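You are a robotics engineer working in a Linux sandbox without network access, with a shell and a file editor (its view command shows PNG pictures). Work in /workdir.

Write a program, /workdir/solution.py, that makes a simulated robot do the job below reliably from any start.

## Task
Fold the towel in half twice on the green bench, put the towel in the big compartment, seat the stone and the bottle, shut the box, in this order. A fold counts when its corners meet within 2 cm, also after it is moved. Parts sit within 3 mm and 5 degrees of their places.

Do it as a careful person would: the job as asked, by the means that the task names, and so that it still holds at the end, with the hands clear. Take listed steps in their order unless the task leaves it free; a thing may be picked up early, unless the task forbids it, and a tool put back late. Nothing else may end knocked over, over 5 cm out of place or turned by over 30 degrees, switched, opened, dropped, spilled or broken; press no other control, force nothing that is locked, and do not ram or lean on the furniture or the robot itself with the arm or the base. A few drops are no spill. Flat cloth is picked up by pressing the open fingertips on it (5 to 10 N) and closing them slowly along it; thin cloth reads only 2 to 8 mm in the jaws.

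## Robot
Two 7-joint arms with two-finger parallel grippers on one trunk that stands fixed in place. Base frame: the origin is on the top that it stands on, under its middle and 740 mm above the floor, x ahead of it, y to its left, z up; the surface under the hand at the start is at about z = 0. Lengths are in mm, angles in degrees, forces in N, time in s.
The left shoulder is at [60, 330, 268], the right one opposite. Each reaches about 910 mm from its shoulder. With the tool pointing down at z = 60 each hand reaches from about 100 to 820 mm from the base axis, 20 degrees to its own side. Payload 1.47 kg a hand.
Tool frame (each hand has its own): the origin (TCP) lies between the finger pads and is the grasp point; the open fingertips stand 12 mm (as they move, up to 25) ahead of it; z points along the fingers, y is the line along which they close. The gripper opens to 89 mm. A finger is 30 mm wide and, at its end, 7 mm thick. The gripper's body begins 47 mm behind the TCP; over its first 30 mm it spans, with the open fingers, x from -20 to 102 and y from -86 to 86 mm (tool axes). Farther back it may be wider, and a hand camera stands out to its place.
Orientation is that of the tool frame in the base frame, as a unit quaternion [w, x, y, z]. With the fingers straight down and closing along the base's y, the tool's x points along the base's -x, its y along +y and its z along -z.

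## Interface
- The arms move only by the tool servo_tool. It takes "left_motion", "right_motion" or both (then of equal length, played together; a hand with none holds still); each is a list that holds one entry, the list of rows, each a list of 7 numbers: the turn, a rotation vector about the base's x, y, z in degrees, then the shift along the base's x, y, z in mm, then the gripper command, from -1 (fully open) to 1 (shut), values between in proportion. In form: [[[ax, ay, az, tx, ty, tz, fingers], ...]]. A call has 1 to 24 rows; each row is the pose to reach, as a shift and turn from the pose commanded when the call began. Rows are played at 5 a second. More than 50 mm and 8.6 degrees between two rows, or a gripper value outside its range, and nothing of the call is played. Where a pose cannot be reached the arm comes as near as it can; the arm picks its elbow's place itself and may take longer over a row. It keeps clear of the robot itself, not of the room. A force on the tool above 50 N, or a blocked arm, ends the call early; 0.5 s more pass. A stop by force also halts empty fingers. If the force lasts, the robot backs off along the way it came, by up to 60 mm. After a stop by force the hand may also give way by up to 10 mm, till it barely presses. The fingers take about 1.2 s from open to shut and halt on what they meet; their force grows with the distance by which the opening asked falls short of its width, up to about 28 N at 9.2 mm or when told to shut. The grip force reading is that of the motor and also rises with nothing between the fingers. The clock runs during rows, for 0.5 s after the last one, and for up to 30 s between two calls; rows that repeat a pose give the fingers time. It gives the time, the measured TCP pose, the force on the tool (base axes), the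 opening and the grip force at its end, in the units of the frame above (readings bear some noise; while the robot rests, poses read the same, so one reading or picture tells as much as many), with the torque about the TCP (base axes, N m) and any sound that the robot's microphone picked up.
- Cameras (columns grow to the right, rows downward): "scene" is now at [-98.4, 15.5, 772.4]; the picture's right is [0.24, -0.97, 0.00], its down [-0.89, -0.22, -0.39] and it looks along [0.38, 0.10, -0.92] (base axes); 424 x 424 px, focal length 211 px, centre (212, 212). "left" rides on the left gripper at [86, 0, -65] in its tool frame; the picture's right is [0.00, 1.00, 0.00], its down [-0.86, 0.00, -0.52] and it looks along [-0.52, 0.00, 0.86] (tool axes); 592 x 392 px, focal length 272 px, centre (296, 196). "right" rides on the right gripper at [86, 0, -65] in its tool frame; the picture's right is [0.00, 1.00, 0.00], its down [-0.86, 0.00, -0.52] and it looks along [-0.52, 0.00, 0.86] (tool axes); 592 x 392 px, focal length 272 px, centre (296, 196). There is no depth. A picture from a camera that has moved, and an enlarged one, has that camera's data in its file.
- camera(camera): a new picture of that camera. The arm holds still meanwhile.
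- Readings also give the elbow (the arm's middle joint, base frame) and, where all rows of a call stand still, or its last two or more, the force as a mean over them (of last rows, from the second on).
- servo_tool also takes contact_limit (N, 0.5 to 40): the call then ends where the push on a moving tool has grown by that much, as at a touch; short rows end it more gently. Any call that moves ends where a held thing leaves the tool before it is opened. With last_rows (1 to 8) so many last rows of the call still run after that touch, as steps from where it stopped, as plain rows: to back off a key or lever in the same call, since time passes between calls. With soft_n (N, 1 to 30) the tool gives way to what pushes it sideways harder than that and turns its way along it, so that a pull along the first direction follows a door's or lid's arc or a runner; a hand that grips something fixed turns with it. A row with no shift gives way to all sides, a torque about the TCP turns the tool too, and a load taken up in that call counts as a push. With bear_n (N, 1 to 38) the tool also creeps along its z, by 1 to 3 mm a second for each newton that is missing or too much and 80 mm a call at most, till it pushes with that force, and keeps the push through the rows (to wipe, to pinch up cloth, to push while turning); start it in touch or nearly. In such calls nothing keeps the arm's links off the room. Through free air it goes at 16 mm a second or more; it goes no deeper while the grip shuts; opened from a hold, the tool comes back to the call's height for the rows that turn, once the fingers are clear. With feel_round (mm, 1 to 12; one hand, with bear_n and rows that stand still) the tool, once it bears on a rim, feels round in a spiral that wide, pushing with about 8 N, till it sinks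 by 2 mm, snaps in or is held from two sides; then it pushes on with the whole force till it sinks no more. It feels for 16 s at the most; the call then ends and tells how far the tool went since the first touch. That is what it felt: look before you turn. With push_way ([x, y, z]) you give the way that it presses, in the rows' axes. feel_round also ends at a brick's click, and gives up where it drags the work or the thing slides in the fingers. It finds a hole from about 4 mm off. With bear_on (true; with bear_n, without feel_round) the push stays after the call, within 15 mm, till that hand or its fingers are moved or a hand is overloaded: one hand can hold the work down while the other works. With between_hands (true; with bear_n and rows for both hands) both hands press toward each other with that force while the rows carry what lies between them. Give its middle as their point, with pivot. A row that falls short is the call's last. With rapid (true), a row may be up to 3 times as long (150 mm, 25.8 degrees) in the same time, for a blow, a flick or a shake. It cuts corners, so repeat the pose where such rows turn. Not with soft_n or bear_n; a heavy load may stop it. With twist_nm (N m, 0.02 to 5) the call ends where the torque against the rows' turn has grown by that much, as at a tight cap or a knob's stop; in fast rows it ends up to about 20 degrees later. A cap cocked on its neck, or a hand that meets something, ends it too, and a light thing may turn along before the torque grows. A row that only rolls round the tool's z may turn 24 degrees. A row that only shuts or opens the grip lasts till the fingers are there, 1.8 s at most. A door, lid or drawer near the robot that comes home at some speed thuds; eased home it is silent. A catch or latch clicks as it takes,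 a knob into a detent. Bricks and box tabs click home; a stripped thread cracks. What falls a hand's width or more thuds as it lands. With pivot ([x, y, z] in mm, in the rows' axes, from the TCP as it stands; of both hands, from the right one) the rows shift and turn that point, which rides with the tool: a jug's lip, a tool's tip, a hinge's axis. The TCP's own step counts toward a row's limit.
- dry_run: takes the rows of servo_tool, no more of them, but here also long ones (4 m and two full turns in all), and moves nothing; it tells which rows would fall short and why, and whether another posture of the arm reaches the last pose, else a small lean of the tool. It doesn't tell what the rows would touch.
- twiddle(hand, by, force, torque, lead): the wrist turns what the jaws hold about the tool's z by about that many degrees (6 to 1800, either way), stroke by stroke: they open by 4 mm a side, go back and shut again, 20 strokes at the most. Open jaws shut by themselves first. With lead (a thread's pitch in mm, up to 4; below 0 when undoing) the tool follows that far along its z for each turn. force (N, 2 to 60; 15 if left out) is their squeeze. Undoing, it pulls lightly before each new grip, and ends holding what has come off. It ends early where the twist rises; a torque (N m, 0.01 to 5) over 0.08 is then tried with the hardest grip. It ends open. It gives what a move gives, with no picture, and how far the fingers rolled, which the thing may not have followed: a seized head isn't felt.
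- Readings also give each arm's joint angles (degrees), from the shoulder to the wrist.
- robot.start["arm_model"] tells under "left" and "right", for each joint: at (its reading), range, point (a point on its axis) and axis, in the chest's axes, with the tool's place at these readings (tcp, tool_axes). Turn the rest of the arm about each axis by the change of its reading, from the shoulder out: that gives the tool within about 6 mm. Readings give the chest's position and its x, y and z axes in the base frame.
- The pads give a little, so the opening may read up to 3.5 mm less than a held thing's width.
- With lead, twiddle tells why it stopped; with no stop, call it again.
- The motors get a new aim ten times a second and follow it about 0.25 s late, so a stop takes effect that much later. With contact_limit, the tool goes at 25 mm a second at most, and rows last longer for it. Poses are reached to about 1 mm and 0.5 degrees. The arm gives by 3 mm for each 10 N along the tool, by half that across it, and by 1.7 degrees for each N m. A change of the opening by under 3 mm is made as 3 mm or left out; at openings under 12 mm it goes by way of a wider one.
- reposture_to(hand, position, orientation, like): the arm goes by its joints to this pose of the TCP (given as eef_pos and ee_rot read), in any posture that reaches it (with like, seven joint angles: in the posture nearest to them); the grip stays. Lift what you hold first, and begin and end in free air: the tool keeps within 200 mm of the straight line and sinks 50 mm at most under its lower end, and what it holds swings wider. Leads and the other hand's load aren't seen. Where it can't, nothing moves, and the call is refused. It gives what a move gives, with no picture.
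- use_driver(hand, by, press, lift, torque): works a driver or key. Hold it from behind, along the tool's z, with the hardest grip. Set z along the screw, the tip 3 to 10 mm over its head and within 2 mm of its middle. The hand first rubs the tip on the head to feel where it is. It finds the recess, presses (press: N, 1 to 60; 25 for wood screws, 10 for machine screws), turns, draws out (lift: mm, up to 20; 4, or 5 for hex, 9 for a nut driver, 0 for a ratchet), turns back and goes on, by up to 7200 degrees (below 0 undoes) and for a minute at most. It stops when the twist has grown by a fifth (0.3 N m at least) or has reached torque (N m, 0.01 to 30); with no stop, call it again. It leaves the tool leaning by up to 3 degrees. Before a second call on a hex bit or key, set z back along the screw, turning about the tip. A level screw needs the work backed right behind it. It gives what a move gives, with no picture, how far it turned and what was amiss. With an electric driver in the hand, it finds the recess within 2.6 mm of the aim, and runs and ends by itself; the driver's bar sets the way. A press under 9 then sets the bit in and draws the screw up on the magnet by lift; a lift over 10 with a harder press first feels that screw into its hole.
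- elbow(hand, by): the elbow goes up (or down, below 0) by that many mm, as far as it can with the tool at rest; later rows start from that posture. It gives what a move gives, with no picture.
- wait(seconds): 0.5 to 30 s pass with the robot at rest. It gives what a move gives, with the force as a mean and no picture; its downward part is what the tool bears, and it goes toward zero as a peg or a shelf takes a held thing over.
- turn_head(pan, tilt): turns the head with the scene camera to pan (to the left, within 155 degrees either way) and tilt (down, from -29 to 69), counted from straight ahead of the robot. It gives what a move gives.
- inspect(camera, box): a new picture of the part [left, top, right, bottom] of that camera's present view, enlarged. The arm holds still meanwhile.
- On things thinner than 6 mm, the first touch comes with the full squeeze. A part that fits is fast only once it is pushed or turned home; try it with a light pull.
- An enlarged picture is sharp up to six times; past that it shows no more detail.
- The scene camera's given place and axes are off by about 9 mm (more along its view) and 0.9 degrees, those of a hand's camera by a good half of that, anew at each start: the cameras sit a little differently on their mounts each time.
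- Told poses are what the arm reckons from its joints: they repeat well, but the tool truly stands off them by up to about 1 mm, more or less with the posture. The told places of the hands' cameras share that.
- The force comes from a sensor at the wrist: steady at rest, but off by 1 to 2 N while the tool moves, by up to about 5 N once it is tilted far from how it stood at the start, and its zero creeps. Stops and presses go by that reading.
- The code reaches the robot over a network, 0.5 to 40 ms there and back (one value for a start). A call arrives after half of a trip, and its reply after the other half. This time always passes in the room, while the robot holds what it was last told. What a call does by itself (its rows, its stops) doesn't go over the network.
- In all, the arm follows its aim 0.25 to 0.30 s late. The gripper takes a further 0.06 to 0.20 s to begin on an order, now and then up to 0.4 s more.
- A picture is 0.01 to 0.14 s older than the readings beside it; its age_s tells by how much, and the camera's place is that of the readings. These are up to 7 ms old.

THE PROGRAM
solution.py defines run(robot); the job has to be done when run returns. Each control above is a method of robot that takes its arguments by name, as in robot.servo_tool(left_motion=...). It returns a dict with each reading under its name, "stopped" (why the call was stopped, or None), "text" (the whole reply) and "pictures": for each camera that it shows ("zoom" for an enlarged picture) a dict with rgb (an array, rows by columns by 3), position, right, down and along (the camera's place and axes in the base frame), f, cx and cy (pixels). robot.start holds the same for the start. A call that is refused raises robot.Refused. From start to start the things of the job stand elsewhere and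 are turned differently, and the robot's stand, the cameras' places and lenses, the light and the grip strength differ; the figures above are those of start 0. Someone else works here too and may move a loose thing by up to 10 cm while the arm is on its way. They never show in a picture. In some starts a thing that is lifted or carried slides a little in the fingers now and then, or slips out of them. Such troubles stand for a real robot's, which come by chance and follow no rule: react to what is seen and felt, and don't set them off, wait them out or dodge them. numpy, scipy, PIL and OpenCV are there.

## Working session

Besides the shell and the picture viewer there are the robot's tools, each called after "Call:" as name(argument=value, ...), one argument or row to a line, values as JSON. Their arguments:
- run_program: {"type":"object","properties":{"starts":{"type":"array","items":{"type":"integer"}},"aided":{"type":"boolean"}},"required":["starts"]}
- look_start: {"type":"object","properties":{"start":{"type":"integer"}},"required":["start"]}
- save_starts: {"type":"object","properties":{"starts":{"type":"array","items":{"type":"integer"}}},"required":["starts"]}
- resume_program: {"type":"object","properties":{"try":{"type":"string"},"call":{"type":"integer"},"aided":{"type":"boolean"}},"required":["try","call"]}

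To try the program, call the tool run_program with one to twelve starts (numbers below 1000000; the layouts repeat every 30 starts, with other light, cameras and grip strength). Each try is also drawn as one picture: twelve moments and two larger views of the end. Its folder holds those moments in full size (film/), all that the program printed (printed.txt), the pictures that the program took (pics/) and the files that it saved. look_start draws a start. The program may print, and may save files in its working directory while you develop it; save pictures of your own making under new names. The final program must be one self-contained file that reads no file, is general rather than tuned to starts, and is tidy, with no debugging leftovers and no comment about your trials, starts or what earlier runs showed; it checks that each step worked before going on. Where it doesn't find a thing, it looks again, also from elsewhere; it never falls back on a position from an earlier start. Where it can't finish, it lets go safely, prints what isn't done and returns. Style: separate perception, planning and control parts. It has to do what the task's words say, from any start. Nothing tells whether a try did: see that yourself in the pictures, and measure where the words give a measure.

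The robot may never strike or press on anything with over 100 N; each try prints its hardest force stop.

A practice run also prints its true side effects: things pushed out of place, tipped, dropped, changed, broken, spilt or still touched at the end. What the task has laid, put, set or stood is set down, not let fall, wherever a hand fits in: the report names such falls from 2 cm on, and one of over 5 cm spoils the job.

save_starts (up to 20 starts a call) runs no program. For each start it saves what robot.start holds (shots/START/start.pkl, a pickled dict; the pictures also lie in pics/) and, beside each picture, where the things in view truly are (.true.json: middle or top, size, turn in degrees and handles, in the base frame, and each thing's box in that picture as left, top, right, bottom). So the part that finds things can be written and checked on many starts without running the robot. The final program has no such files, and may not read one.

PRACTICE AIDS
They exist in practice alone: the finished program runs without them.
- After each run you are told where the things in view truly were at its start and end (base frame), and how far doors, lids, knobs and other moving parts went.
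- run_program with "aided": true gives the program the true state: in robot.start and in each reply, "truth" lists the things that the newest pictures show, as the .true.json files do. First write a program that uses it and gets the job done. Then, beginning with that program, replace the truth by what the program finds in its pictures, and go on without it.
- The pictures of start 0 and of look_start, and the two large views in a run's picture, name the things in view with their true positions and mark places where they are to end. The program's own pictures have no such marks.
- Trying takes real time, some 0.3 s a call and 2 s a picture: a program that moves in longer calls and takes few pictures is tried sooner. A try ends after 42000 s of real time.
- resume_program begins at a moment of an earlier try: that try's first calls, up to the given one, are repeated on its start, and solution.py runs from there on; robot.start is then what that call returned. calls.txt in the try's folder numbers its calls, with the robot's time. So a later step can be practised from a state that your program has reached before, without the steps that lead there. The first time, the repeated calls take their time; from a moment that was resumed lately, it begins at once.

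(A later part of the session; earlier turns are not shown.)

Call:
run_program(
  starts=[0,2,3,4,5,6,7,8,10,12,15,17],
  aided=true,
)

```text
start 0: the program ran to its end; ended at 355 s after 244 calls; force stops 0; side effects: none; picture: runs/182_start0/film.png
truly, at the start (base frame, mm): towel middle [200.0, 112.0, 16.0], its own corners [[180.0, 106.0, 1.0], [164.0, 37.0, 12.0], [151.0, 84.0, 24.0], [236.0, 231.0, 1.0]], 26% lying open; green bench top [274.0, 112.0, 0.0], turned -90.0 degrees; big compartment top [255.0, -162.0, 6.0], turned -37.0 degrees; cleaning kit box middle [273.0, -138.0, 31.0], turned -37.0 degrees; oilstone middle [38.0, 120.0, 13.0], turned 157.0 degrees; dropper bottle middle [71.0, 542.0, 23.0], turned 163.0 degrees; kit box lid middle [284.0, 424.0, 20.0], turned -29.0 degrees
truly, at the end (base frame, mm): towel middle [268.0, -160.0, 13.0], its own corners [[168.0, -175.0, 19.0], [174.0, -170.0, 40.0], [170.0, -171.0, 36.0], [170.0, -178.0, 23.0]], 25% lying open; green bench top [274.0, 112.0, 0.0], turned -90.0 degrees; big compartment top [255.0, -162.0, 6.0], turned -37.0 degrees; cleaning kit box middle [273.0, -138.0, 31.0], turned -37.0 degrees; kit box lid middle [284.0, 424.0, 20.0], turned -29.0 degrees; red plug middle [93.0, -855.0, 7.0], turned 0.0 degrees
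!a posture was refused: it |halve|12|flip|18|stow|22|13|min

start 2: the program ran to its end; ended at 435 s after 292 calls; force stops 0; side effects: none; picture: runs/182_start2/film.png
truly, at the start (base frame, mm): towel middle [263.0, -210.0, 16.0], its own corners [[285.0, -199.0, 1.0], [306.0, -176.0, 23.0], [284.0, -136.0, 14.0], [218.0, -295.0, 1.0]], 28% lying open; green bench top [126.0, -187.0, 0.0], turned 89.0 degrees; big compartment top [328.0, 191.0, 6.0], turned 164.0 degrees; cleaning kit box middle [320.0, 162.0, 31.0], turned 164.0 degrees; oilstone middle [425.0, -170.0, 13.0], turned -143.0 degrees; dropper bottle middle [346.0, -352.0, 23.0], turned -98.0 degrees; kit box lid middle [41.0, -532.0, 20.0], turned 89.0 degrees
truly, at the end (base frame, mm): towel middle [297.0, 195.0, 28.0], its own corners [[397.0, 225.0, 12.0], [246.0, 199.0, 20.0], [407.0, 227.0, 24.0], [407.0, 225.0, 17.0]], 22% lying open; green bench top [126.0, -187.0, 0.0], turned 89.0 degrees; big compartment top [328.0, 191.0, 6.0], turned 164.0 degrees; cleaning kit box middle [320.0, 162.0, 31.0], turned 164.0 degrees; dropper bottle middle [258.0, -681.0, 23.0], turned -46.0 degrees; kit box lid middle [41.0, -532.0, 20.0], turned 89.0 degrees
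shift|!bottle is not in fingers|halve|5|flip|15|stow|163|14|min

start 3: the program ran to its end; ended at 440 s after 285 calls; force stops 0; side effects: none; picture: runs/182_start3/film.png
truly, at the start (base frame, mm): towel middle [317.0, -187.0, 16.0], its own corners [[339.0, -185.0, 1.0], [356.0, -121.0, 7.0], [337.0, -122.0, 7.0], [261.0, -284.0, 1.0]], 29% lying open; green bench top [196.0, -212.0, 0.0], turned 95.0 degrees; big compartment top [252.0, 51.0, 6.0], turned -15.0 degrees; cleaning kit box middle [260.0, 81.0, 31.0], turned -15.0 degrees; oilstone middle [355.0, -324.0, 13.0], turned -89.0 degrees; dropper bottle middle [453.0, -502.0, 23.0], turned -139.0 degrees; kit box lid middle [170.0, -620.0, 20.0], turned -135.0 degrees
truly, at the end (base frame, mm): towel middle [241.0, 46.0, 12.0], its own corners [[332.0, 93.0, 26.0], [321.0, 92.0, 8.0], [320.0, 95.0, 11.0], [334.0, 99.0, 10.0]], 26% lying open; green bench top [196.0, -212.0, 0.0], turned 95.0 degrees; big compartment top [252.0, 51.0, 6.0], turned -15.0 degrees; cleaning kit box middle [260.0, 81.0, 31.0], turned -15.0 degrees; oilstone middle [440.0, -643.0, 13.0], turned 91.0 degrees; dropper bottle middle [453.0, -502.0, 23.0], turned -139.0 degrees; kit box lid middle [170.0, -620.0, 20.0], turned -135.0 degrees
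shift|halve|5|shift|flip|21|stow|21|15|min

start 4: the program ran to its end; ended at 437 s after 284 calls; force stops 0; side effects: none; picture: runs/182_start4/film.png
truly, at the start (base frame, mm): towel middle [258.0, -100.0, 17.0], its own corners [[274.0, -101.0, 1.0], [311.0, -44.0, 6.0], [302.0, -35.0, 6.0], [199.0, -192.0, 1.0]], 26% lying open; green bench top [172.0, -148.0, 0.0], turned 93.0 degrees; big compartment top [274.0, 177.0, 6.0], turned -132.0 degrees; cleaning kit box middle [297.0, 156.0, 31.0], turned -132.0 degrees; oilstone middle [435.0, -209.0, 13.0], turned 27.0 degrees; dropper bottle middle [230.0, -328.0, 23.0], turned -27.0 degrees; kit box lid middle [255.0, -597.0, 20.0], turned 80.0 degrees
truly, at the end (base frame, mm): towel middle [259.0, 177.0, 13.0], its own corners [[356.0, 168.0, 20.0], [351.0, 175.0, 7.0], [357.0, 176.0, 17.0], [360.0, 172.0, 16.0]], 25% lying open; green bench top [172.0, -148.0, 0.0], turned 93.0 degrees; big compartment top [274.0, 177.0, 6.0], turned -132.0 degrees; cleaning kit box middle [297.0, 156.0, 31.0], turned -132.0 degrees; oilstone middle [-18.0, -622.0, 13.0], turned -108.0 degrees; dropper bottle middle [230.0, -328.0, 23.0], turned -27.0 degrees; kit box lid middle [255.0, -597.0, 20.0], turned 80.0 degrees
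!second corner of T was not|halve|3|shift|flip|22|stow|16|15|min

start 5: the program ran to its end; ended at 409 s after 266 calls; force stops 0; side effects: none; picture: runs/182_start5/film.png
truly, at the start (base frame, mm): towel middle [252.0, 42.0, 18.0], its own corners [[270.0, 50.0, 1.0], [282.0, 113.0, 26.0], [289.0, 98.0, 42.0], [212.0, -70.0, 1.0]], 26% lying open; green bench top [150.0, 38.0, 0.0], turned 96.0 degrees; big compartment top [295.0, 355.0, 6.0], turned -2.0 degrees; cleaning kit box middle [296.0, 386.0, 31.0], turned -2.0 degrees; oilstone middle [411.0, -6.0, 13.0], turned 30.0 degrees; dropper bottle middle [412.0, -352.0, 23.0], turned 126.0 degrees; kit box lid middle [335.0, -181.0, 20.0], turned 96.0 degrees
truly, at the end (base frame, mm): towel middle [283.0, 346.0, 13.0], its own corners [[354.0, 410.0, 7.0], [355.0, 403.0, 35.0], [357.0, 416.0, 21.0], [362.0, 409.0, 19.0]], 25% lying open; green bench top [150.0, 38.0, 0.0], turned 96.0 degrees; big compartment top [295.0, 355.0, 6.0], turned -2.0 degrees; cleaning kit box middle [296.0, 386.0, 31.0], turned -2.0 degrees; oilstone middle [-82.0, 538.0, 13.0], turned 165.0 degrees; dropper bottle middle [412.0, -352.0, 23.0], turned 126.0 degrees; kit box lid middle [285.0, -383.0, 20.0], turned 7.0 degrees
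!stone is not in fingers|halve|9|flip|18|stow|29|14|min

start 6: the program ran to its end; ended at 378 s after 254 calls; force stops 0; side effects: none; picture: runs/182_start6/film.png
truly, at the start (base frame, mm): towel middle [362.0, -228.0, 15.0], its own corners [[379.0, -208.0, 1.0], [401.0, -161.0, 12.0], [402.0, -211.0, 26.0], [313.0, -344.0, 1.0]], 28% lying open; green bench top [199.0, -209.0, 0.0], turned 96.0 degrees; big compartment top [193.0, 124.0, 6.0], turned -162.0 degrees; cleaning kit box middle [203.0, 95.0, 31.0], turned -162.0 degrees; oilstone middle [477.0, -340.0, 13.0], turned -31.0 degrees; dropper bottle middle [473.0, -469.0, 23.0], turned -20.0 degrees; kit box lid middle [307.0, -517.0, 20.0], turned 172.0 degrees
truly, at the end (base frame, mm): towel middle [180.0, 135.0, 16.0], its own corners [[272.0, 82.0, 29.0], [264.0, 82.0, 29.0], [257.0, 86.0, 20.0], [261.0, 92.0, 21.0]], 23% lying open; green bench top [199.0, -209.0, 0.0], turned 96.0 degrees; big compartment top [193.0, 124.0, 6.0], turned -162.0 degrees; cleaning kit box middle [203.0, 94.0, 31.0], turned -162.0 degrees; oilstone middle [55.0, -677.0, 13.0], turned -76.0 degrees; dropper bottle middle [491.0, -637.0, 23.0], turned 70.0 degrees; kit box lid middle [307.0, -517.0, 20.0], turned 172.0 degrees
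halve|12|flip|17|stow|18|14|min

start 7: the program ran to its end; ended at 381 s after 238 calls; force stops 0; side effects: none; picture: runs/182_start7/film.png
truly, at the start (base frame, mm): towel middle [245.0, 151.0, 14.0], its own corners [[224.0, 144.0, 1.0], [199.0, 108.0, 24.0], [198.0, 90.0, 19.0], [312.0, 257.0, 1.0]], 29% lying open; green bench top [304.0, 104.0, 0.0], turned -94.0 degrees; big compartment top [284.0, -271.0, 6.0], turned -39.0 degrees; cleaning kit box middle [303.0, -247.0, 31.0], turned -39.0 degrees; oilstone middle [70.0, 151.0, 13.0], turned 37.0 degrees; kit box lid middle [407.0, 464.0, 20.0], turned -141.0 degrees
truly, at the end (base frame, mm): towel middle [269.0, -275.0, 14.0], its own corners [[267.0, -177.0, 22.0], [277.0, -187.0, 7.0], [277.0, -187.0, 12.0], [274.0, -169.0, 7.0]], 26% lying open; green bench top [304.0, 104.0, 0.0], turned -94.0 degrees; big compartment top [284.0, -271.0, 6.0], turned -39.0 degrees; cleaning kit box middle [303.0, -247.0, 31.0], turned -39.0 degrees; oilstone middle [70.0, 151.0, 13.0], turned 37.0 degrees; kit box lid middle [513.0, 551.0, 20.0], turned -96.0 degrees
halve|3|flip|8|stow|21|15|min

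start 8: the program ran to its end; ended at 458 s after 298 calls; force stops 0; side effects: none; picture: runs/182_start8/film.png
truly, at the start (base frame, mm): towel middle [220.0, -145.0, 15.0], its own corners [[241.0, -145.0, 1.0], [281.0, -96.0, 4.0], [270.0, -136.0, 23.0], [138.0, -231.0, 1.0]], 28% lying open; green bench top [175.0, -183.0, 0.0], turned 95.0 degrees; big compartment top [188.0, 89.0, 6.0], turned 7.0 degrees; cleaning kit box middle [184.0, 120.0, 31.0], turned 7.0 degrees; oilstone middle [387.0, -29.0, 13.0], turned -171.0 degrees; dropper bottle middle [503.0, -595.0, 23.0], turned -45.0 degrees; kit box lid middle [301.0, -436.0, 20.0], turned 86.0 degrees
truly, at the end (base frame, mm): towel middle [185.0, 82.0, 13.0], its own corners [[259.0, 145.0, 34.0], [250.0, 151.0, 7.0], [250.0, 156.0, 11.0], [262.0, 150.0, 26.0]], 25% lying open; green bench top [175.0, -183.0, 0.0], turned 95.0 degrees; big compartment top [187.0, 89.0, 6.0], turned 7.0 degrees; cleaning kit box middle [184.0, 120.0, 31.0], turned 7.0 degrees; oilstone middle [-4.0, -658.0, 13.0], turned -126.0 degrees; dropper bottle middle [503.0, -595.0, 23.0], turned -45.0 degrees; kit box lid middle [230.0, -615.0, 20.0], turned 101.0 degrees
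!a posture was refused: it |shift|halve|6|flip|17|stow|29|14|min

start 10: the program ran to its end; ended at 389 s after 261 calls; force stops 0; side effects: none; picture: runs/182_start10/film.png
truly, at the start (base frame, mm): towel middle [313.0, -142.0, 18.0], its own corners [[331.0, -134.0, 1.0], [345.0, -89.0, 25.0], [344.0, -82.0, 29.0], [264.0, -241.0, 1.0]], 26% lying open; green bench top [162.0, -165.0, 0.0], turned 87.0 degrees; big compartment top [221.0, 153.0, 6.0], turned -110.0 degrees; cleaning kit box middle [250.0, 142.0, 31.0], turned -110.0 degrees; oilstone middle [295.0, -299.0, 13.0], turned -113.0 degrees; dropper bottle middle [298.0, -406.0, 23.0], turned -178.0 degrees; kit box lid middle [95.0, -567.0, 20.0], turned -38.0 degrees
truly, at the end (base frame, mm): towel middle [205.0, 157.0, 13.0], its own corners [[297.0, 179.0, 33.0], [295.0, 179.0, 7.0], [299.0, 188.0, 16.0], [299.0, 189.0, 17.0]], 24% lying open; green bench top [162.0, -165.0, 0.0], turned 87.0 degrees; big compartment top [221.0, 153.0, 6.0], turned -110.0 degrees; cleaning kit box middle [250.0, 142.0, 31.0], turned -110.0 degrees; kit box lid middle [95.0, -567.0, 20.0], turned -38.0 degrees
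!fingers met something besi|halve|9|flip|12|stow|26|13|min

start 12: the program ran to its end; ended at 407 s after 264 calls; force stops 0; side effects: none; picture: runs/182_start12/film.png
truly, at the start (base frame, mm): towel middle [312.0, -173.0, 17.0], its own corners [[333.0, -167.0, 1.0], [371.0, -119.0, 12.0], [370.0, -162.0, 26.0], [246.0, -274.0, 1.0]], 27% lying open; green bench top [161.0, -174.0, 0.0], turned 87.0 degrees; big compartment top [312.0, 158.0, 6.0], turned -18.0 degrees; cleaning kit box middle [322.0, 188.0, 31.0], turned -18.0 degrees; oilstone middle [182.0, -347.0, 13.0], turned 22.0 degrees; dropper bottle middle [434.0, -297.0, 23.0], turned -116.0 degrees; kit box lid middle [151.0, -562.0, 20.0], turned -164.0 degrees
truly, at the end (base frame, mm): towel middle [308.0, 142.0, 13.0], its own corners [[398.0, 178.0, 33.0], [389.0, 189.0, 7.0], [394.0, 191.0, 23.0], [398.0, 187.0, 18.0]], 25% lying open; green bench top [161.0, -174.0, 0.0], turned 87.0 degrees; big compartment top [312.0, 158.0, 6.0], turned -18.0 degrees; cleaning kit box middle [322.0, 188.0, 31.0], turned -18.0 degrees; oilstone middle [182.0, -347.0, 13.0], turned 22.0 degrees; dropper bottle middle [352.0, -493.0, 23.0], turned -114.0 degrees; kit box lid middle [151.0, -562.0, 20.0], turned -164.0 degrees
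shift|halve|5|flip|21|stow|30|14|min

start 15: the program ran to its end; ended at 428 s after 272 calls; force stops 0; side effects: none; picture: runs/182_start15/film.png
truly, at the start (base frame, mm): towel middle [230.0, -130.0, 16.0], its own corners [[249.0, -126.0, 1.0], [281.0, -99.0, 27.0], [282.0, -97.0, 27.0], [157.0, -223.0, 1.0]], 26% lying open; green bench top [156.0, -174.0, 0.0], turned 96.0 degrees; big compartment top [244.0, 143.0, 6.0], turned 128.0 degrees; cleaning kit box middle [220.0, 124.0, 31.0], turned 128.0 degrees; oilstone middle [446.0, -339.0, 13.0], turned -32.0 degrees; dropper bottle middle [192.0, -363.0, 23.0], turned 122.0 degrees; kit box lid middle [327.0, -545.0, 20.0], turned 85.0 degrees
truly, at the end (base frame, mm): towel middle [256.0, 156.0, 14.0], its own corners [[216.0, 67.0, 36.0], [226.0, 69.0, 7.0], [227.0, 62.0, 18.0], [220.0, 66.0, 16.0]], 24% lying open; green bench top [156.0, -174.0, 0.0], turned 96.0 degrees; big compartment top [245.0, 143.0, 6.0], turned 128.0 degrees; cleaning kit box middle [220.0, 124.0, 31.0], turned 128.0 degrees; oilstone middle [68.0, -676.0, 13.0], turned 14.0 degrees; dropper bottle middle [192.0, -363.0, 23.0], turned 122.0 degrees; kit box lid middle [327.0, -545.0, 20.0], turned 85.0 degrees
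shift|halve|4|flip|19|stow|31|14|min

start 17: the program ran to its end; ended at 426 s after 276 calls; force stops 0; side effects: none; picture: runs/182_start17/film.png
truly, at the start (base frame, mm): towel middle [211.0, 126.0, 17.0], its own corners [[190.0, 114.0, 1.0], [176.0, 45.0, 30.0], [179.0, 72.0, 34.0], [273.0, 227.0, 1.0]], 26% lying open; green bench top [295.0, 84.0, 0.0], turned -93.0 degrees; big compartment top [229.0, -147.0, 6.0], turned -83.0 degrees; cleaning kit box middle [260.0, -143.0, 31.0], turned -83.0 degrees; oilstone middle [175.0, 242.0, 13.0], turned -33.0 degrees; dropper bottle middle [52.0, 232.0, 23.0], turned 127.0 degrees; kit box lid middle [367.0, 524.0, 20.0], turned 83.0 degrees
truly, at the end (base frame, mm): towel middle [216.0, -131.0, 17.0], its own corners [[287.0, -202.0, 28.0], [289.0, -189.0, 42.0], [282.0, -184.0, 19.0], [254.0, -176.0, 19.0]], 22% lying open; green bench top [295.0, 84.0, 0.0], turned -93.0 degrees; big compartment top [229.0, -147.0, 6.0], turned -83.0 degrees; cleaning kit box middle [260.0, -143.0, 31.0], turned -83.0 degrees; oilstone middle [175.0, 242.0, 13.0], turned -33.0 degrees; dropper bottle middle [52.0, 232.0, 23.0], turned 127.0 degrees; kit box lid middle [267.0, 548.0, 20.0], turned 84.0 degrees
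!no hand gets at stone|!no hand gets at stone|!no hand gets at stone|!no hand gets at stone|!no hand gets at stone|!no hand gets at stone|spread|!hem of T stands across fin|halve|45|flip|44|stow|44|14|min
```

```bash
cd /workdir && python3 dev/fl.py "bitten|laid|released" stow 182; python3 dev/fl.py "bitten \[|released|wiped" flip 182; cat dev/en.py; python3 dev/en.py 182
```

```text
182_0 bitten [[0,13,15],[1,3,37],[-2,10,36],[1,12,17]] 24 | bitten [(4.8, 27.6)] | laid [[-85,1,24],[-75,0,46],[-78,-2,44],[-82,-2,25]] 24 | released [[-87,0,19],[-80,4,40],[-84,4,36],[-85,-3,23]] 22
182_2 bitten [[-2,3,12],[-1,8,1],[1,4,31],[-1,12,17]] 30 | bitten [(4.8, 23.1)] | laid [[-73,-2,19],[67,-46,22],[-72,1,37],[-80,-1,22]] 154 | released [[-76,4,12],[68,-47,20],[-86,8,24],[-85,9,17]] 163
182_3 bitten [[-2,7,18],[-2,5,1],[-2,4,5],[0,16,8]] 17 | bitten [(4.5, 25.7)] | laid [[-79,-2,29],[-75,-1,7],[-76,-3,11],[-87,-1,13]] 22 | released [[-90,4,26],[-80,-1,8],[-80,-4,11],[-94,0,10]] 21
182_4 bitten [[1,7,21],[2,5,1],[-4,9,20],[0,11,16]] 20 | bitten [(7.6, 2.9)] | laid [[-76,0,27],[-75,0,7],[-79,-3,26],[-80,-1,21]] 20 | released [[-82,12,20],[-77,5,7],[-83,4,17],[-86,9,16]] 16
182_5 bitten [[1,10,2],[-2,-9,39],[-1,12,18],[-1,6,25]] 42 | bitten [(5.3, 16.0)] | laid [[-80,1,10],[-61,-1,47],[-83,-2,26],[-76,-1,33]] 41 | released [[-81,0,7],[-77,6,35],[-88,-3,21],[-86,6,19]] 29
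182_6 bitten [[-3,14,25],[0,5,30],[-1,5,14],[-1,3,16]] 16 | bitten [(5.2, 17.5)] | laid [[-84,3,32],[-72,3,36],[-73,2,19],[-72,1,22]] 17 | released [[-90,2,29],[-83,5,29],[-75,5,20],[-76,-2,21]] 18
182_7 bitten [[3,17,17],[3,11,2],[4,12,5],[0,22,10]] 16 | bitten [(7.9, 4.7)] | laid [[-82,1,35],[-82,0,12],[-80,1,14],[-87,0,16]] 23 | released [[-95,-6,22],[-84,3,7],[-84,3,12],[-103,2,7]] 21
182_8 bitten [[1,10,32],[1,15,3],[1,16,6],[-2,16,10]] 29 | bitten [(5.1, 23.8)] | laid [[-82,1,39],[-87,1,9],[-88,1,14],[-87,-1,16]] 31 | released [[-88,21,34],[-87,10,7],[-91,7,11],[-94,20,26]] 29
182_10 bitten [[1,6,34],[1,8,1],[-3,13,14],[0,14,9]] 33 | bitten [(5.1, 26.5)] | laid [[-74,1,41],[-77,1,7],[-83,-2,20],[-83,1,16]] 34 | released [[-80,10,33],[-78,9,7],[-86,2,16],[-86,2,17]] 26
182_12 bitten [[3,11,31],[-1,8,5],[1,14,15],[2,13,16]] 26 | bitten [(7.8, 3.7)] | laid [[-81,1,37],[-78,-1,13],[-84,0,24],[-82,0,23]] 24 | released [[-88,21,32],[-85,7,7],[-90,7,22],[-92,13,18]] 29
182_15 bitten [[0,9,27],[0,9,1],[-1,14,11],[0,9,13]] 26 | bitten [(5.9, 21.2)] | laid [[-73,2,40],[-78,4,7],[-83,3,21],[-76,4,21]] 33 | released [[-79,19,36],[-76,9,7],[-83,7,18],[-80,14,16]] 31
182_17 bitten [[1,7,23],[-3,-7,51],[-1,-11,11],[5,-31,7]] 51 | bitten [(3.6, 21.2)] | laid [[-78,1,31],[-58,2,58],[-63,1,19],[-40,8,14]] 48 | released [[-80,7,28],[-74,-4,42],[-65,-4,19],[-38,7,19]] 44
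182_0 bitten [(6.4, 19.0)] | released [[-5,0,1],[-36,0,37],[5,17,4],[-3,0,3]] 55 | wiped [[-8,2,1],[-13,-1,10],[0,10,4],[-5,2,3]] 18
182_2 bitten [(6.0, 14.9)] | released [[-4,4,3],[-1,2,1],[-11,-7,14],[-2,-4,8]] 18 | wiped [[-7,10,3],[-5,6,1],[-13,-2,10],[-7,0,9]] 15
182_3 bitten [(7.7, 9.9)] | released [[-5,10,14],[-1,0,1],[-1,3,3],[-1,-6,2]] 20 | wiped [[-20,29,34],[-44,5,1],[-44,9,3],[-45,-5,1]] 54
182_4 bitten [(6.8, 8.7)] | released [[-18,-8,11],[0,1,1],[0,3,3],[-4,-3,13]] 22 | wiped [[-20,-1,9],[-2,8,1],[-2,10,3],[-5,4,6]] 22
182_5 bitten [(6.0, 14.8)] | released [[-10,1,1],[-4,5,9],[7,8,4],[-5,-1,3]] 19 | wiped [[-18,0,1],[-11,4,8],[-1,6,3],[-13,-1,3]] 18
182_6 bitten [(3.2, 27.7)] | released [[1,10,4],[-37,2,39],[-7,0,1],[-3,10,2]] 52 | wiped [[-4,2,4],[-12,-4,6],[-10,2,1],[-4,11,3]] 17
182_7 bitten [(6.5, 12.9)] | released [[0,1,13],[0,-1,1],[-1,0,3],[6,1,6]] 12 | wiped [[-11,1,8],[-12,-3,1],[-12,-2,3],[-5,0,5]] 8
182_8 bitten [(6.1, 7.2)] | released [[-15,-3,12],[0,1,1],[0,0,3],[-5,-4,12]] 19 | wiped [[-17,1,9],[-3,5,1],[-2,4,3],[-6,-2,7]] 17
182_10 bitten [(6.4, 23.7)] | released [[-10,2,9],[0,4,1],[0,0,3],[-4,-7,7]] 13 | wiped [[-12,5,8],[-3,7,1],[-1,5,3],[-6,-2,5]] 12
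182_12 bitten [(5.9, 6.5)] | released [[-15,9,20],[-1,1,1],[-2,0,2],[-4,-4,3]] 25 | wiped [[-15,9,18],[-3,5,1],[-4,3,2],[-7,-1,3]] 21
182_15 bitten [(7.3, 7.2)] | released [[-18,-2,10],[-2,1,1],[-1,2,2],[-12,-4,8]] 20 | wiped [[-19,1,7],[-3,4,1],[-1,6,2],[-13,0,5]] 19
182_17 bitten [(7.3, 3.0)] | released [[5,0,5],[-31,19,44],[-4,17,16],[-34,23,2]] 56 | wiped [[-8,0,2],[-16,12,32],[-15,16,9],[-46,22,2]] 44
import sys,glob,re,pickle,cv2,numpy as np
ims=[]
for d in sorted(sum([glob.glob(f'/workdir/runs/{r}_start*') for r in sys.argv[1:]],[]),key=lambda d:(d.split('_')[0],int(d.split('start')[1]))):
    L=open(d+'/log.txt').read().split('\n'); h=[l for l in L if 'PEEK hang' in l]; e=[l for l in L if 'entered' in l and 'jam' not in l]
    if not h or not e: continue
    jam='jam' in [l for l in L if 'entered' in l][0]
    for l in (h[0],e[0]):
        n=int(l[1:].split()[0]); im=np.asarray(pickle.load(open(f'{d}/v{n:03d}.pkl','rb'))['pic']['rgb']); hh,w=im.shape[:2]
        im=im[:,(w-hh)//2:][:,:hh]
        im=im[:int(hh*.62),int(hh*.19):int(hh*.81)] if l is h[0] else im[int(hh*.2):int(hh*.9),int(hh*.25):int(hh*.95)]
        im=cv2.resize((255*(im/255)**.7).astype(np.uint8),(224,224),interpolation=cv2.INTER_AREA); cv2.putText(im,d.split('/')[-1].replace('start','')+' JAM'*jam,(3,14),0,.5,(255,255,0)); ims.append(im[...,::-1])
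n=8; ims+=[0*ims[0]]*(-len(ims)%n)
cv2.imwrite('/workdir/dev/m.png',np.vstack([np.hstack(ims[i:i+n]) for i in range(0,len(ims),n)]))Traceback (most recent call last):
  File "/workdir/dev/en.py", line 8, in <module>
    n=int(l[1:].split()[0]); im=np.asarray(pickle.load(open(f'{d}/v{n:03d}.pkl','rb'))['pic']['rgb']); hh,w=im.shape[:2]
                                                       ~~~~^^^^^^^^^^^^^^^^^^^^^^^^^^
FileNotFoundError: [Errno 2] No such file or directory: '/workdir/runs/182_start0/v118.pkl'
```

View /workdir/dev/m.png

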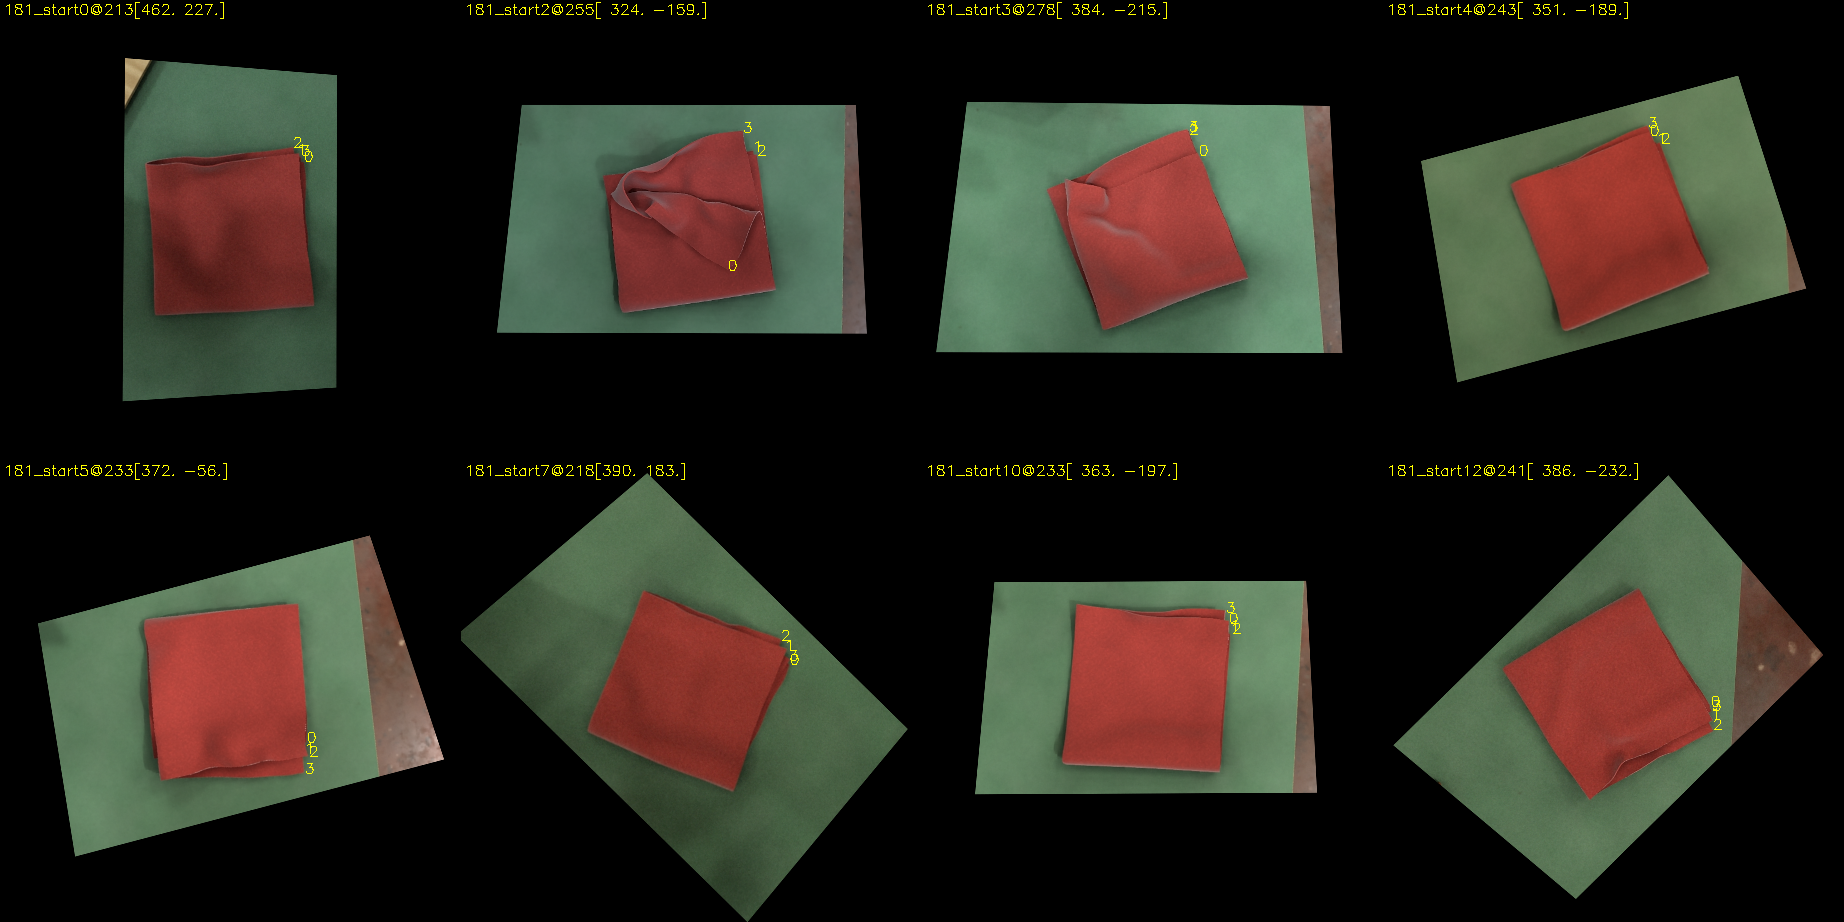

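```bash
cd /workdir && python3 dev/fs.py "bitten:1,stowed" 182_start{0,2,3,4,5,6,7,8,10,12,15,17}
```

```text
(no output)
```

View /workdir/dev/m.png

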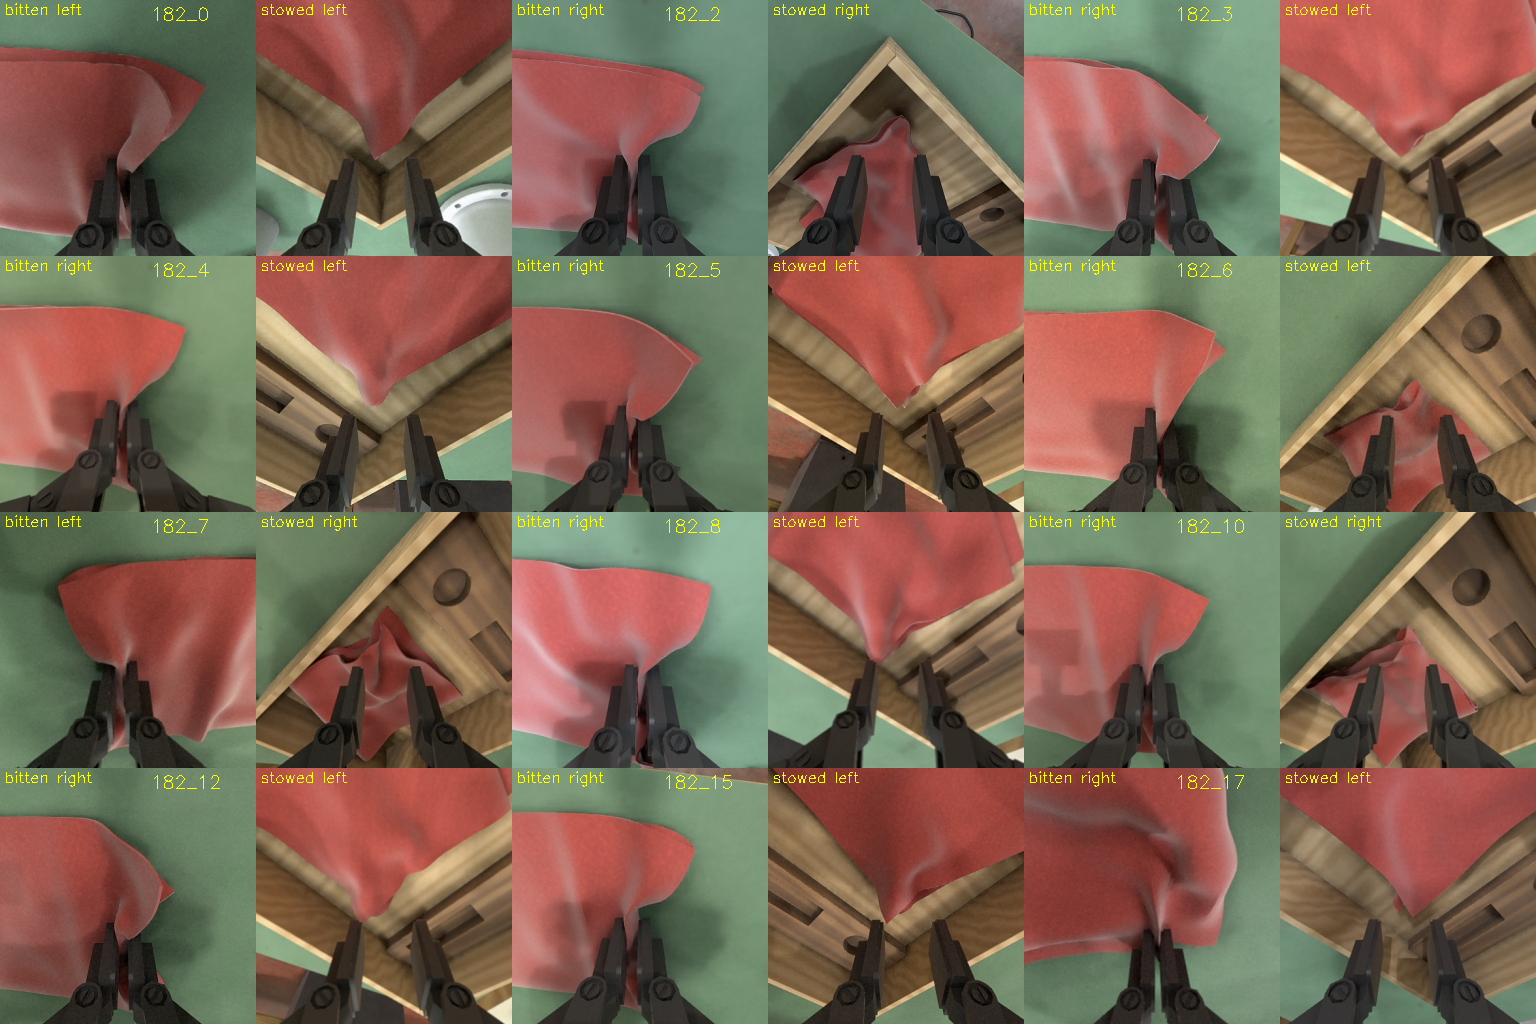

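```bash
cd /workdir && cat > dev/fa.py <<'E'
import sys,glob,re,numpy as np
# flip analysis: tips relative to the lower pair, side-normalised (y>0 into the cloth): L2-L1, L3, L4
for d in sorted(sum([glob.glob(f'/workdir/runs/{r}_start*') for r in sys.argv[1:]],[]),key=lambda d:(d.split('_')[0],int(d.split('start')[1])%2,int(d.split('start')[1]))):
    on=False; out=[]; pre=None
    for l in open(d+'/log.txt'):
        m=re.search(r'TOWEL (\w+).*?(\[\[.*\]\]) (\d+) (\d+)',l)
        if m and m[1]=='seen' and not on: pre=np.array(eval(m[2]))
        if 'COURSE' in l:
            on="'flip'" in l; order=None
            if on: side=-1 if 'offsets=(-' in l else 1
        if on and 'bitten [' in l and 'TOWEL' not in l: out.append('w'+l.split('[(')[1].split(',')[0])
        if on and m:
            K=np.array(eval(m[2]),float)
            if m[1]=='peeled': i=np.argsort(-K[:,0]); order=sorted(i[:2],key=lambda k:pre[k,2])+sorted(i[2:],key=lambda k:-pre[k,2])
            elif order and m[1] not in('landed','bitten'):
                K=K[order]*[1,side,1]; c=K[:2].mean(0)*[1,1,0]; f=lambda v:','.join(str(int(round(x))) for x in v)
                out.append((f'B({f((K[1]-K[0])[:2])}) ' if m[1]=='released' else '')+(f'{m[1][:3]} {f(K[2]-c)} {f(K[3]-c)} ' if m[1]!='seen' else '')+f'={m[4]}')
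            if m[1]=='seen': pre=np.array(eval(m[2])); on=False
    print(d.split('/')[-1].replace('start',''),' '.join(out))
E
python3 dev/fa.py 182; python3 dev/fs.py "bitten:2,carried" 182_start{0,2,3,4,5,6,7,8,10,12,15,17}
```

```text
182_0 w6.4 B(2,0) rel 9,17,4 -32,0,37 =55 wip 6,8,4 -6,-3,10 =18 =18
182_2 w6.0 B(-3,2) rel 0,-7,8 -8,-10,14 =18 wip -1,-8,9 -7,-10,10 =15 =15
182_4 w6.8 B(0,2) rel -4,-5,13 -18,-10,11 =22 wip -3,-5,6 -18,-10,9 =22 =22
182_6 w3.2 B(4,10) rel 6,5,4 -32,-3,39 =52 wip 3,-4,4 -5,-10,6 =17 =17
182_8 w6.1 B(0,-1) rel -5,-4,12 -15,-4,12 =19 wip -4,-6,7 -14,-4,9 =17 =17
182_10 w6.4 B(0,-4) rel -4,-9,7 -10,0,9 =13 wip -4,-8,5 -10,-1,8 =12 =12
182_12 w5.9 B(-1,-1) rel -2,-4,3 -14,8,20 =25 wip -4,-5,3 -12,5,18 =21 =21
182_3 w7.7 B(0,3) rel 0,-8,2 -4,8,14 =20 wip -1,-12,1 24,22,34 =54 =21
182_5 w6.0 B(5,-2) rel 14,8,4 4,5,9 =19 wip 14,6,3 4,4,8 =18 =18
182_7 w6.5 B(-1,-1) rel 6,-2,6 0,-2,13 =12 wip 7,-2,5 1,-4,8 =8 =8
182_15 w7.3 B(1,1) rel -10,-6,8 -16,-4,10 =20 wip -11,-5,5 -17,-4,7 =19 =19
182_17 w7.3 B(39,-23) rel 10,6,16 -16,8,44 =56 wip 12,5,9 11,1,32 =44 =44
```

View /workdir/dev/m.png

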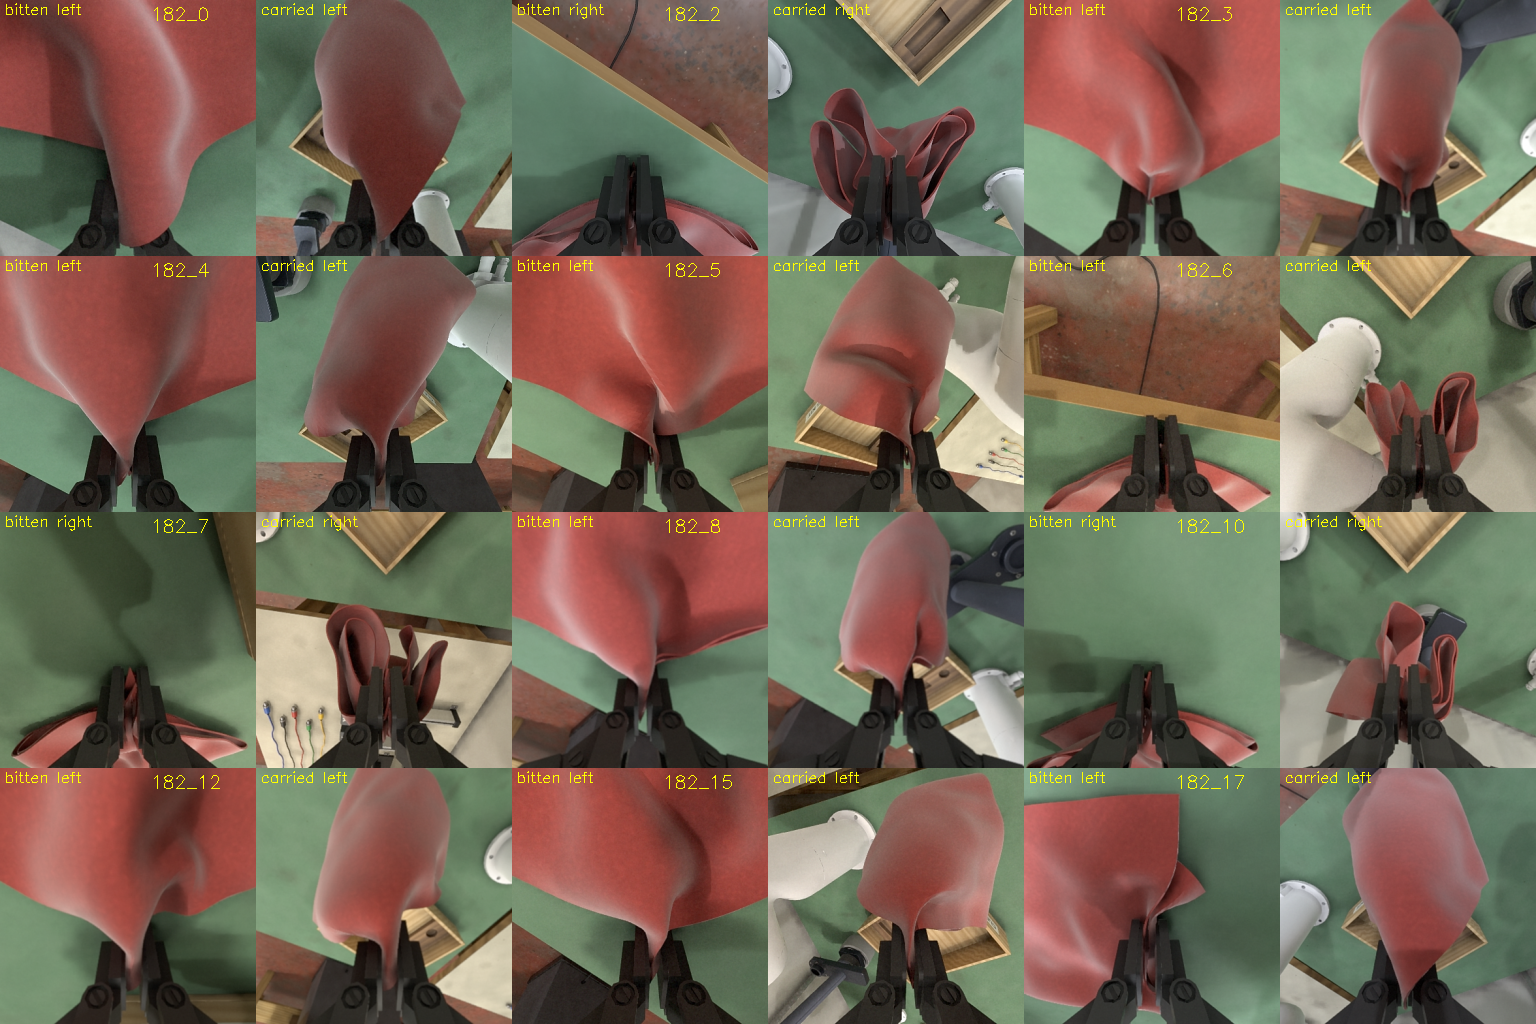

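```bash
cd /workdir && cat > dev/e68.py <<'E'
BITES["flip"] = Rub(55.0, 0.0, (0.5, 0.62)[START % 2], 2.0, 8.0)
WIPE = Rub(14.0, 88.0, 0.5, 5.0, 4.0)
FLIP_AIM = (7.0, 5.0)
STACK = START in (0, 3, 4, 5, 8, 15)
if STACK:
    TIPS_DEPTH = 54.0; BITES["stow"] = Rub(64.0, 0.0, 0.0, 0.0, 10.0)
_way = Stroke.way.fget
Stroke.way = property(lambda s: _way(s)[:-2] + ((-15., 60.), (-45., 14.)) if s.kind == 'stow' and STACK else _way(s))
def _stow(self, course):
    st = course.station
    tw("carried", self.state[0]); peek2("carried", self)
    self._glide(course.lay, 16.0, settle=1)
    self._check_grip()
    self.eyes.look(self.hands[0]); tw("laid", st)
    OPEN = Rub(0.0, 70.0, 0.0, 0.0, 6.0)
    def up(tag):
        self._glide([self._at_height(80.0)], 15.0); peek2(tag, self); tw(tag, st)
    def down(along, rub):
        fr = np.array(STOW.frames(st, along)); self._glide([rub.state(fr, 0., 80.)], 20.); self._play([self.state], [rub.first])
        self._glide([rub.state(fr, rub.first, 45.)], 20.); self._glide([rub.state(fr, rub.first, 10.)], 6., contact_limit=6.); return fr
    def pat():
        fr = down(-75., PAT); self._play([PAT.state(fr, 0., 10.)] * 5, bear_n=6.); up("patted")
    def spread():
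        fr = down(-45., OPEN); self._play([OPEN.state(fr, o, 10.) for o in OPEN.openings], OPEN.openings, bear_n=6.); up("spread")
    if STACK:
        fr = self.state[:, :3]; self._play([OPEN.state(fr, o, 12.) for o in OPEN.openings], OPEN.openings, bear_n=6.); up("released"); pat()
    else:
        self._release(STOW); up("released")
        for f in ((pat, spread, pat) if START in (2, 7, 12) else (spread, pat)): f()
    return STOW, st
Folder._stow = _stow
E
sh dev/b.sh dev/cloth.py dev/nop.py dev/var.py dev/e68.py; python3 dev/chk.py; grep -E "TROUBLE|STOP|COURSE|TEXT|resting|SPAN|ran |clamp|halved" runs/182_start17/log.txt | cut -c1-200 | uniq -f2 | head -30
```

```text
[55 77s] TROUBLE no hand gets at the stone
[60 77s] COURSE Stroke(kind='spread', offsets=(0.0,), width=150.0, length=325.0) (Jaw(hand='right', side=-1, lean=0.0),) 109.84 [[262.0, 207.0, -64.0]] [ 242.   88. -345.]
[90 134s] COURSE Stroke(kind='pinch', offsets=(-3.0,), width=0.0, length=300.0) (Jaw(hand='right', side=-1, lean=0.0),) 81.21 [[267.0, 113.0, 26.0]] [484. 176. 180.]
[114 191s] clamp left 2.1
[123 219s] TROUBLE the hem of the towel stands across the fingers
[147 249s] ran -11:12(0.88 57 22) -12:20 -5:20 2:21 10:24 21:22 30:21 38:20
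[148 251s] clamp right 2.1
[149 251s] PEEK ran 2 [  6.3  -0.2 -17.6]
[157 262s] SPAN 269.5 [0.3 0.2 0.4 0.4 0.8 1.3 1.9]
[167 272s] resting [(array([-15.6, 134.2]), 90, np.float64(1.0)), (array([ -21.9, -172.4]), 85, np.float64(0.94))]
[167 272s] TOWEL resting top 129 [[-16,-171,6],[-16,133,1],[160,135,129],[144,-122,120]] 218 374
[170 275s] resting [(array([  5.3, 152.2]), 92, np.float64(0.97)), (array([  -4.2, -154. ]), 87, np.float64(0.96))]
[170 275s] TOWEL resting top 108 [[0,-153,6],[5,151,1],[105,134,108],[87,-121,97]] 148 322
[179 283s] TOWEL halved top 24 [[-5,-151,6],[-8,151,1],[-23,121,6],[16,-112,3]] 45 302
[214 331s] COURSE Stroke(kind='flip', offsets=(75.0,), width=150.0, length=np.float64(305.1110893696665)) (Jaw(hand='left', side=-1, lean=0.0),) 10.57 [[443.0, 60.0, 91.0]] [518.1  44.8  90.5]
[255 384s] COURSE Stroke(kind='stow', offsets=(0.0,), width=150.0, length=300.0) (Jaw(hand='left', side=-1, lean=0.0),) 8.29 [[500.0, 348.0, 310.0]] [ 228.  -147.   142.2]
```

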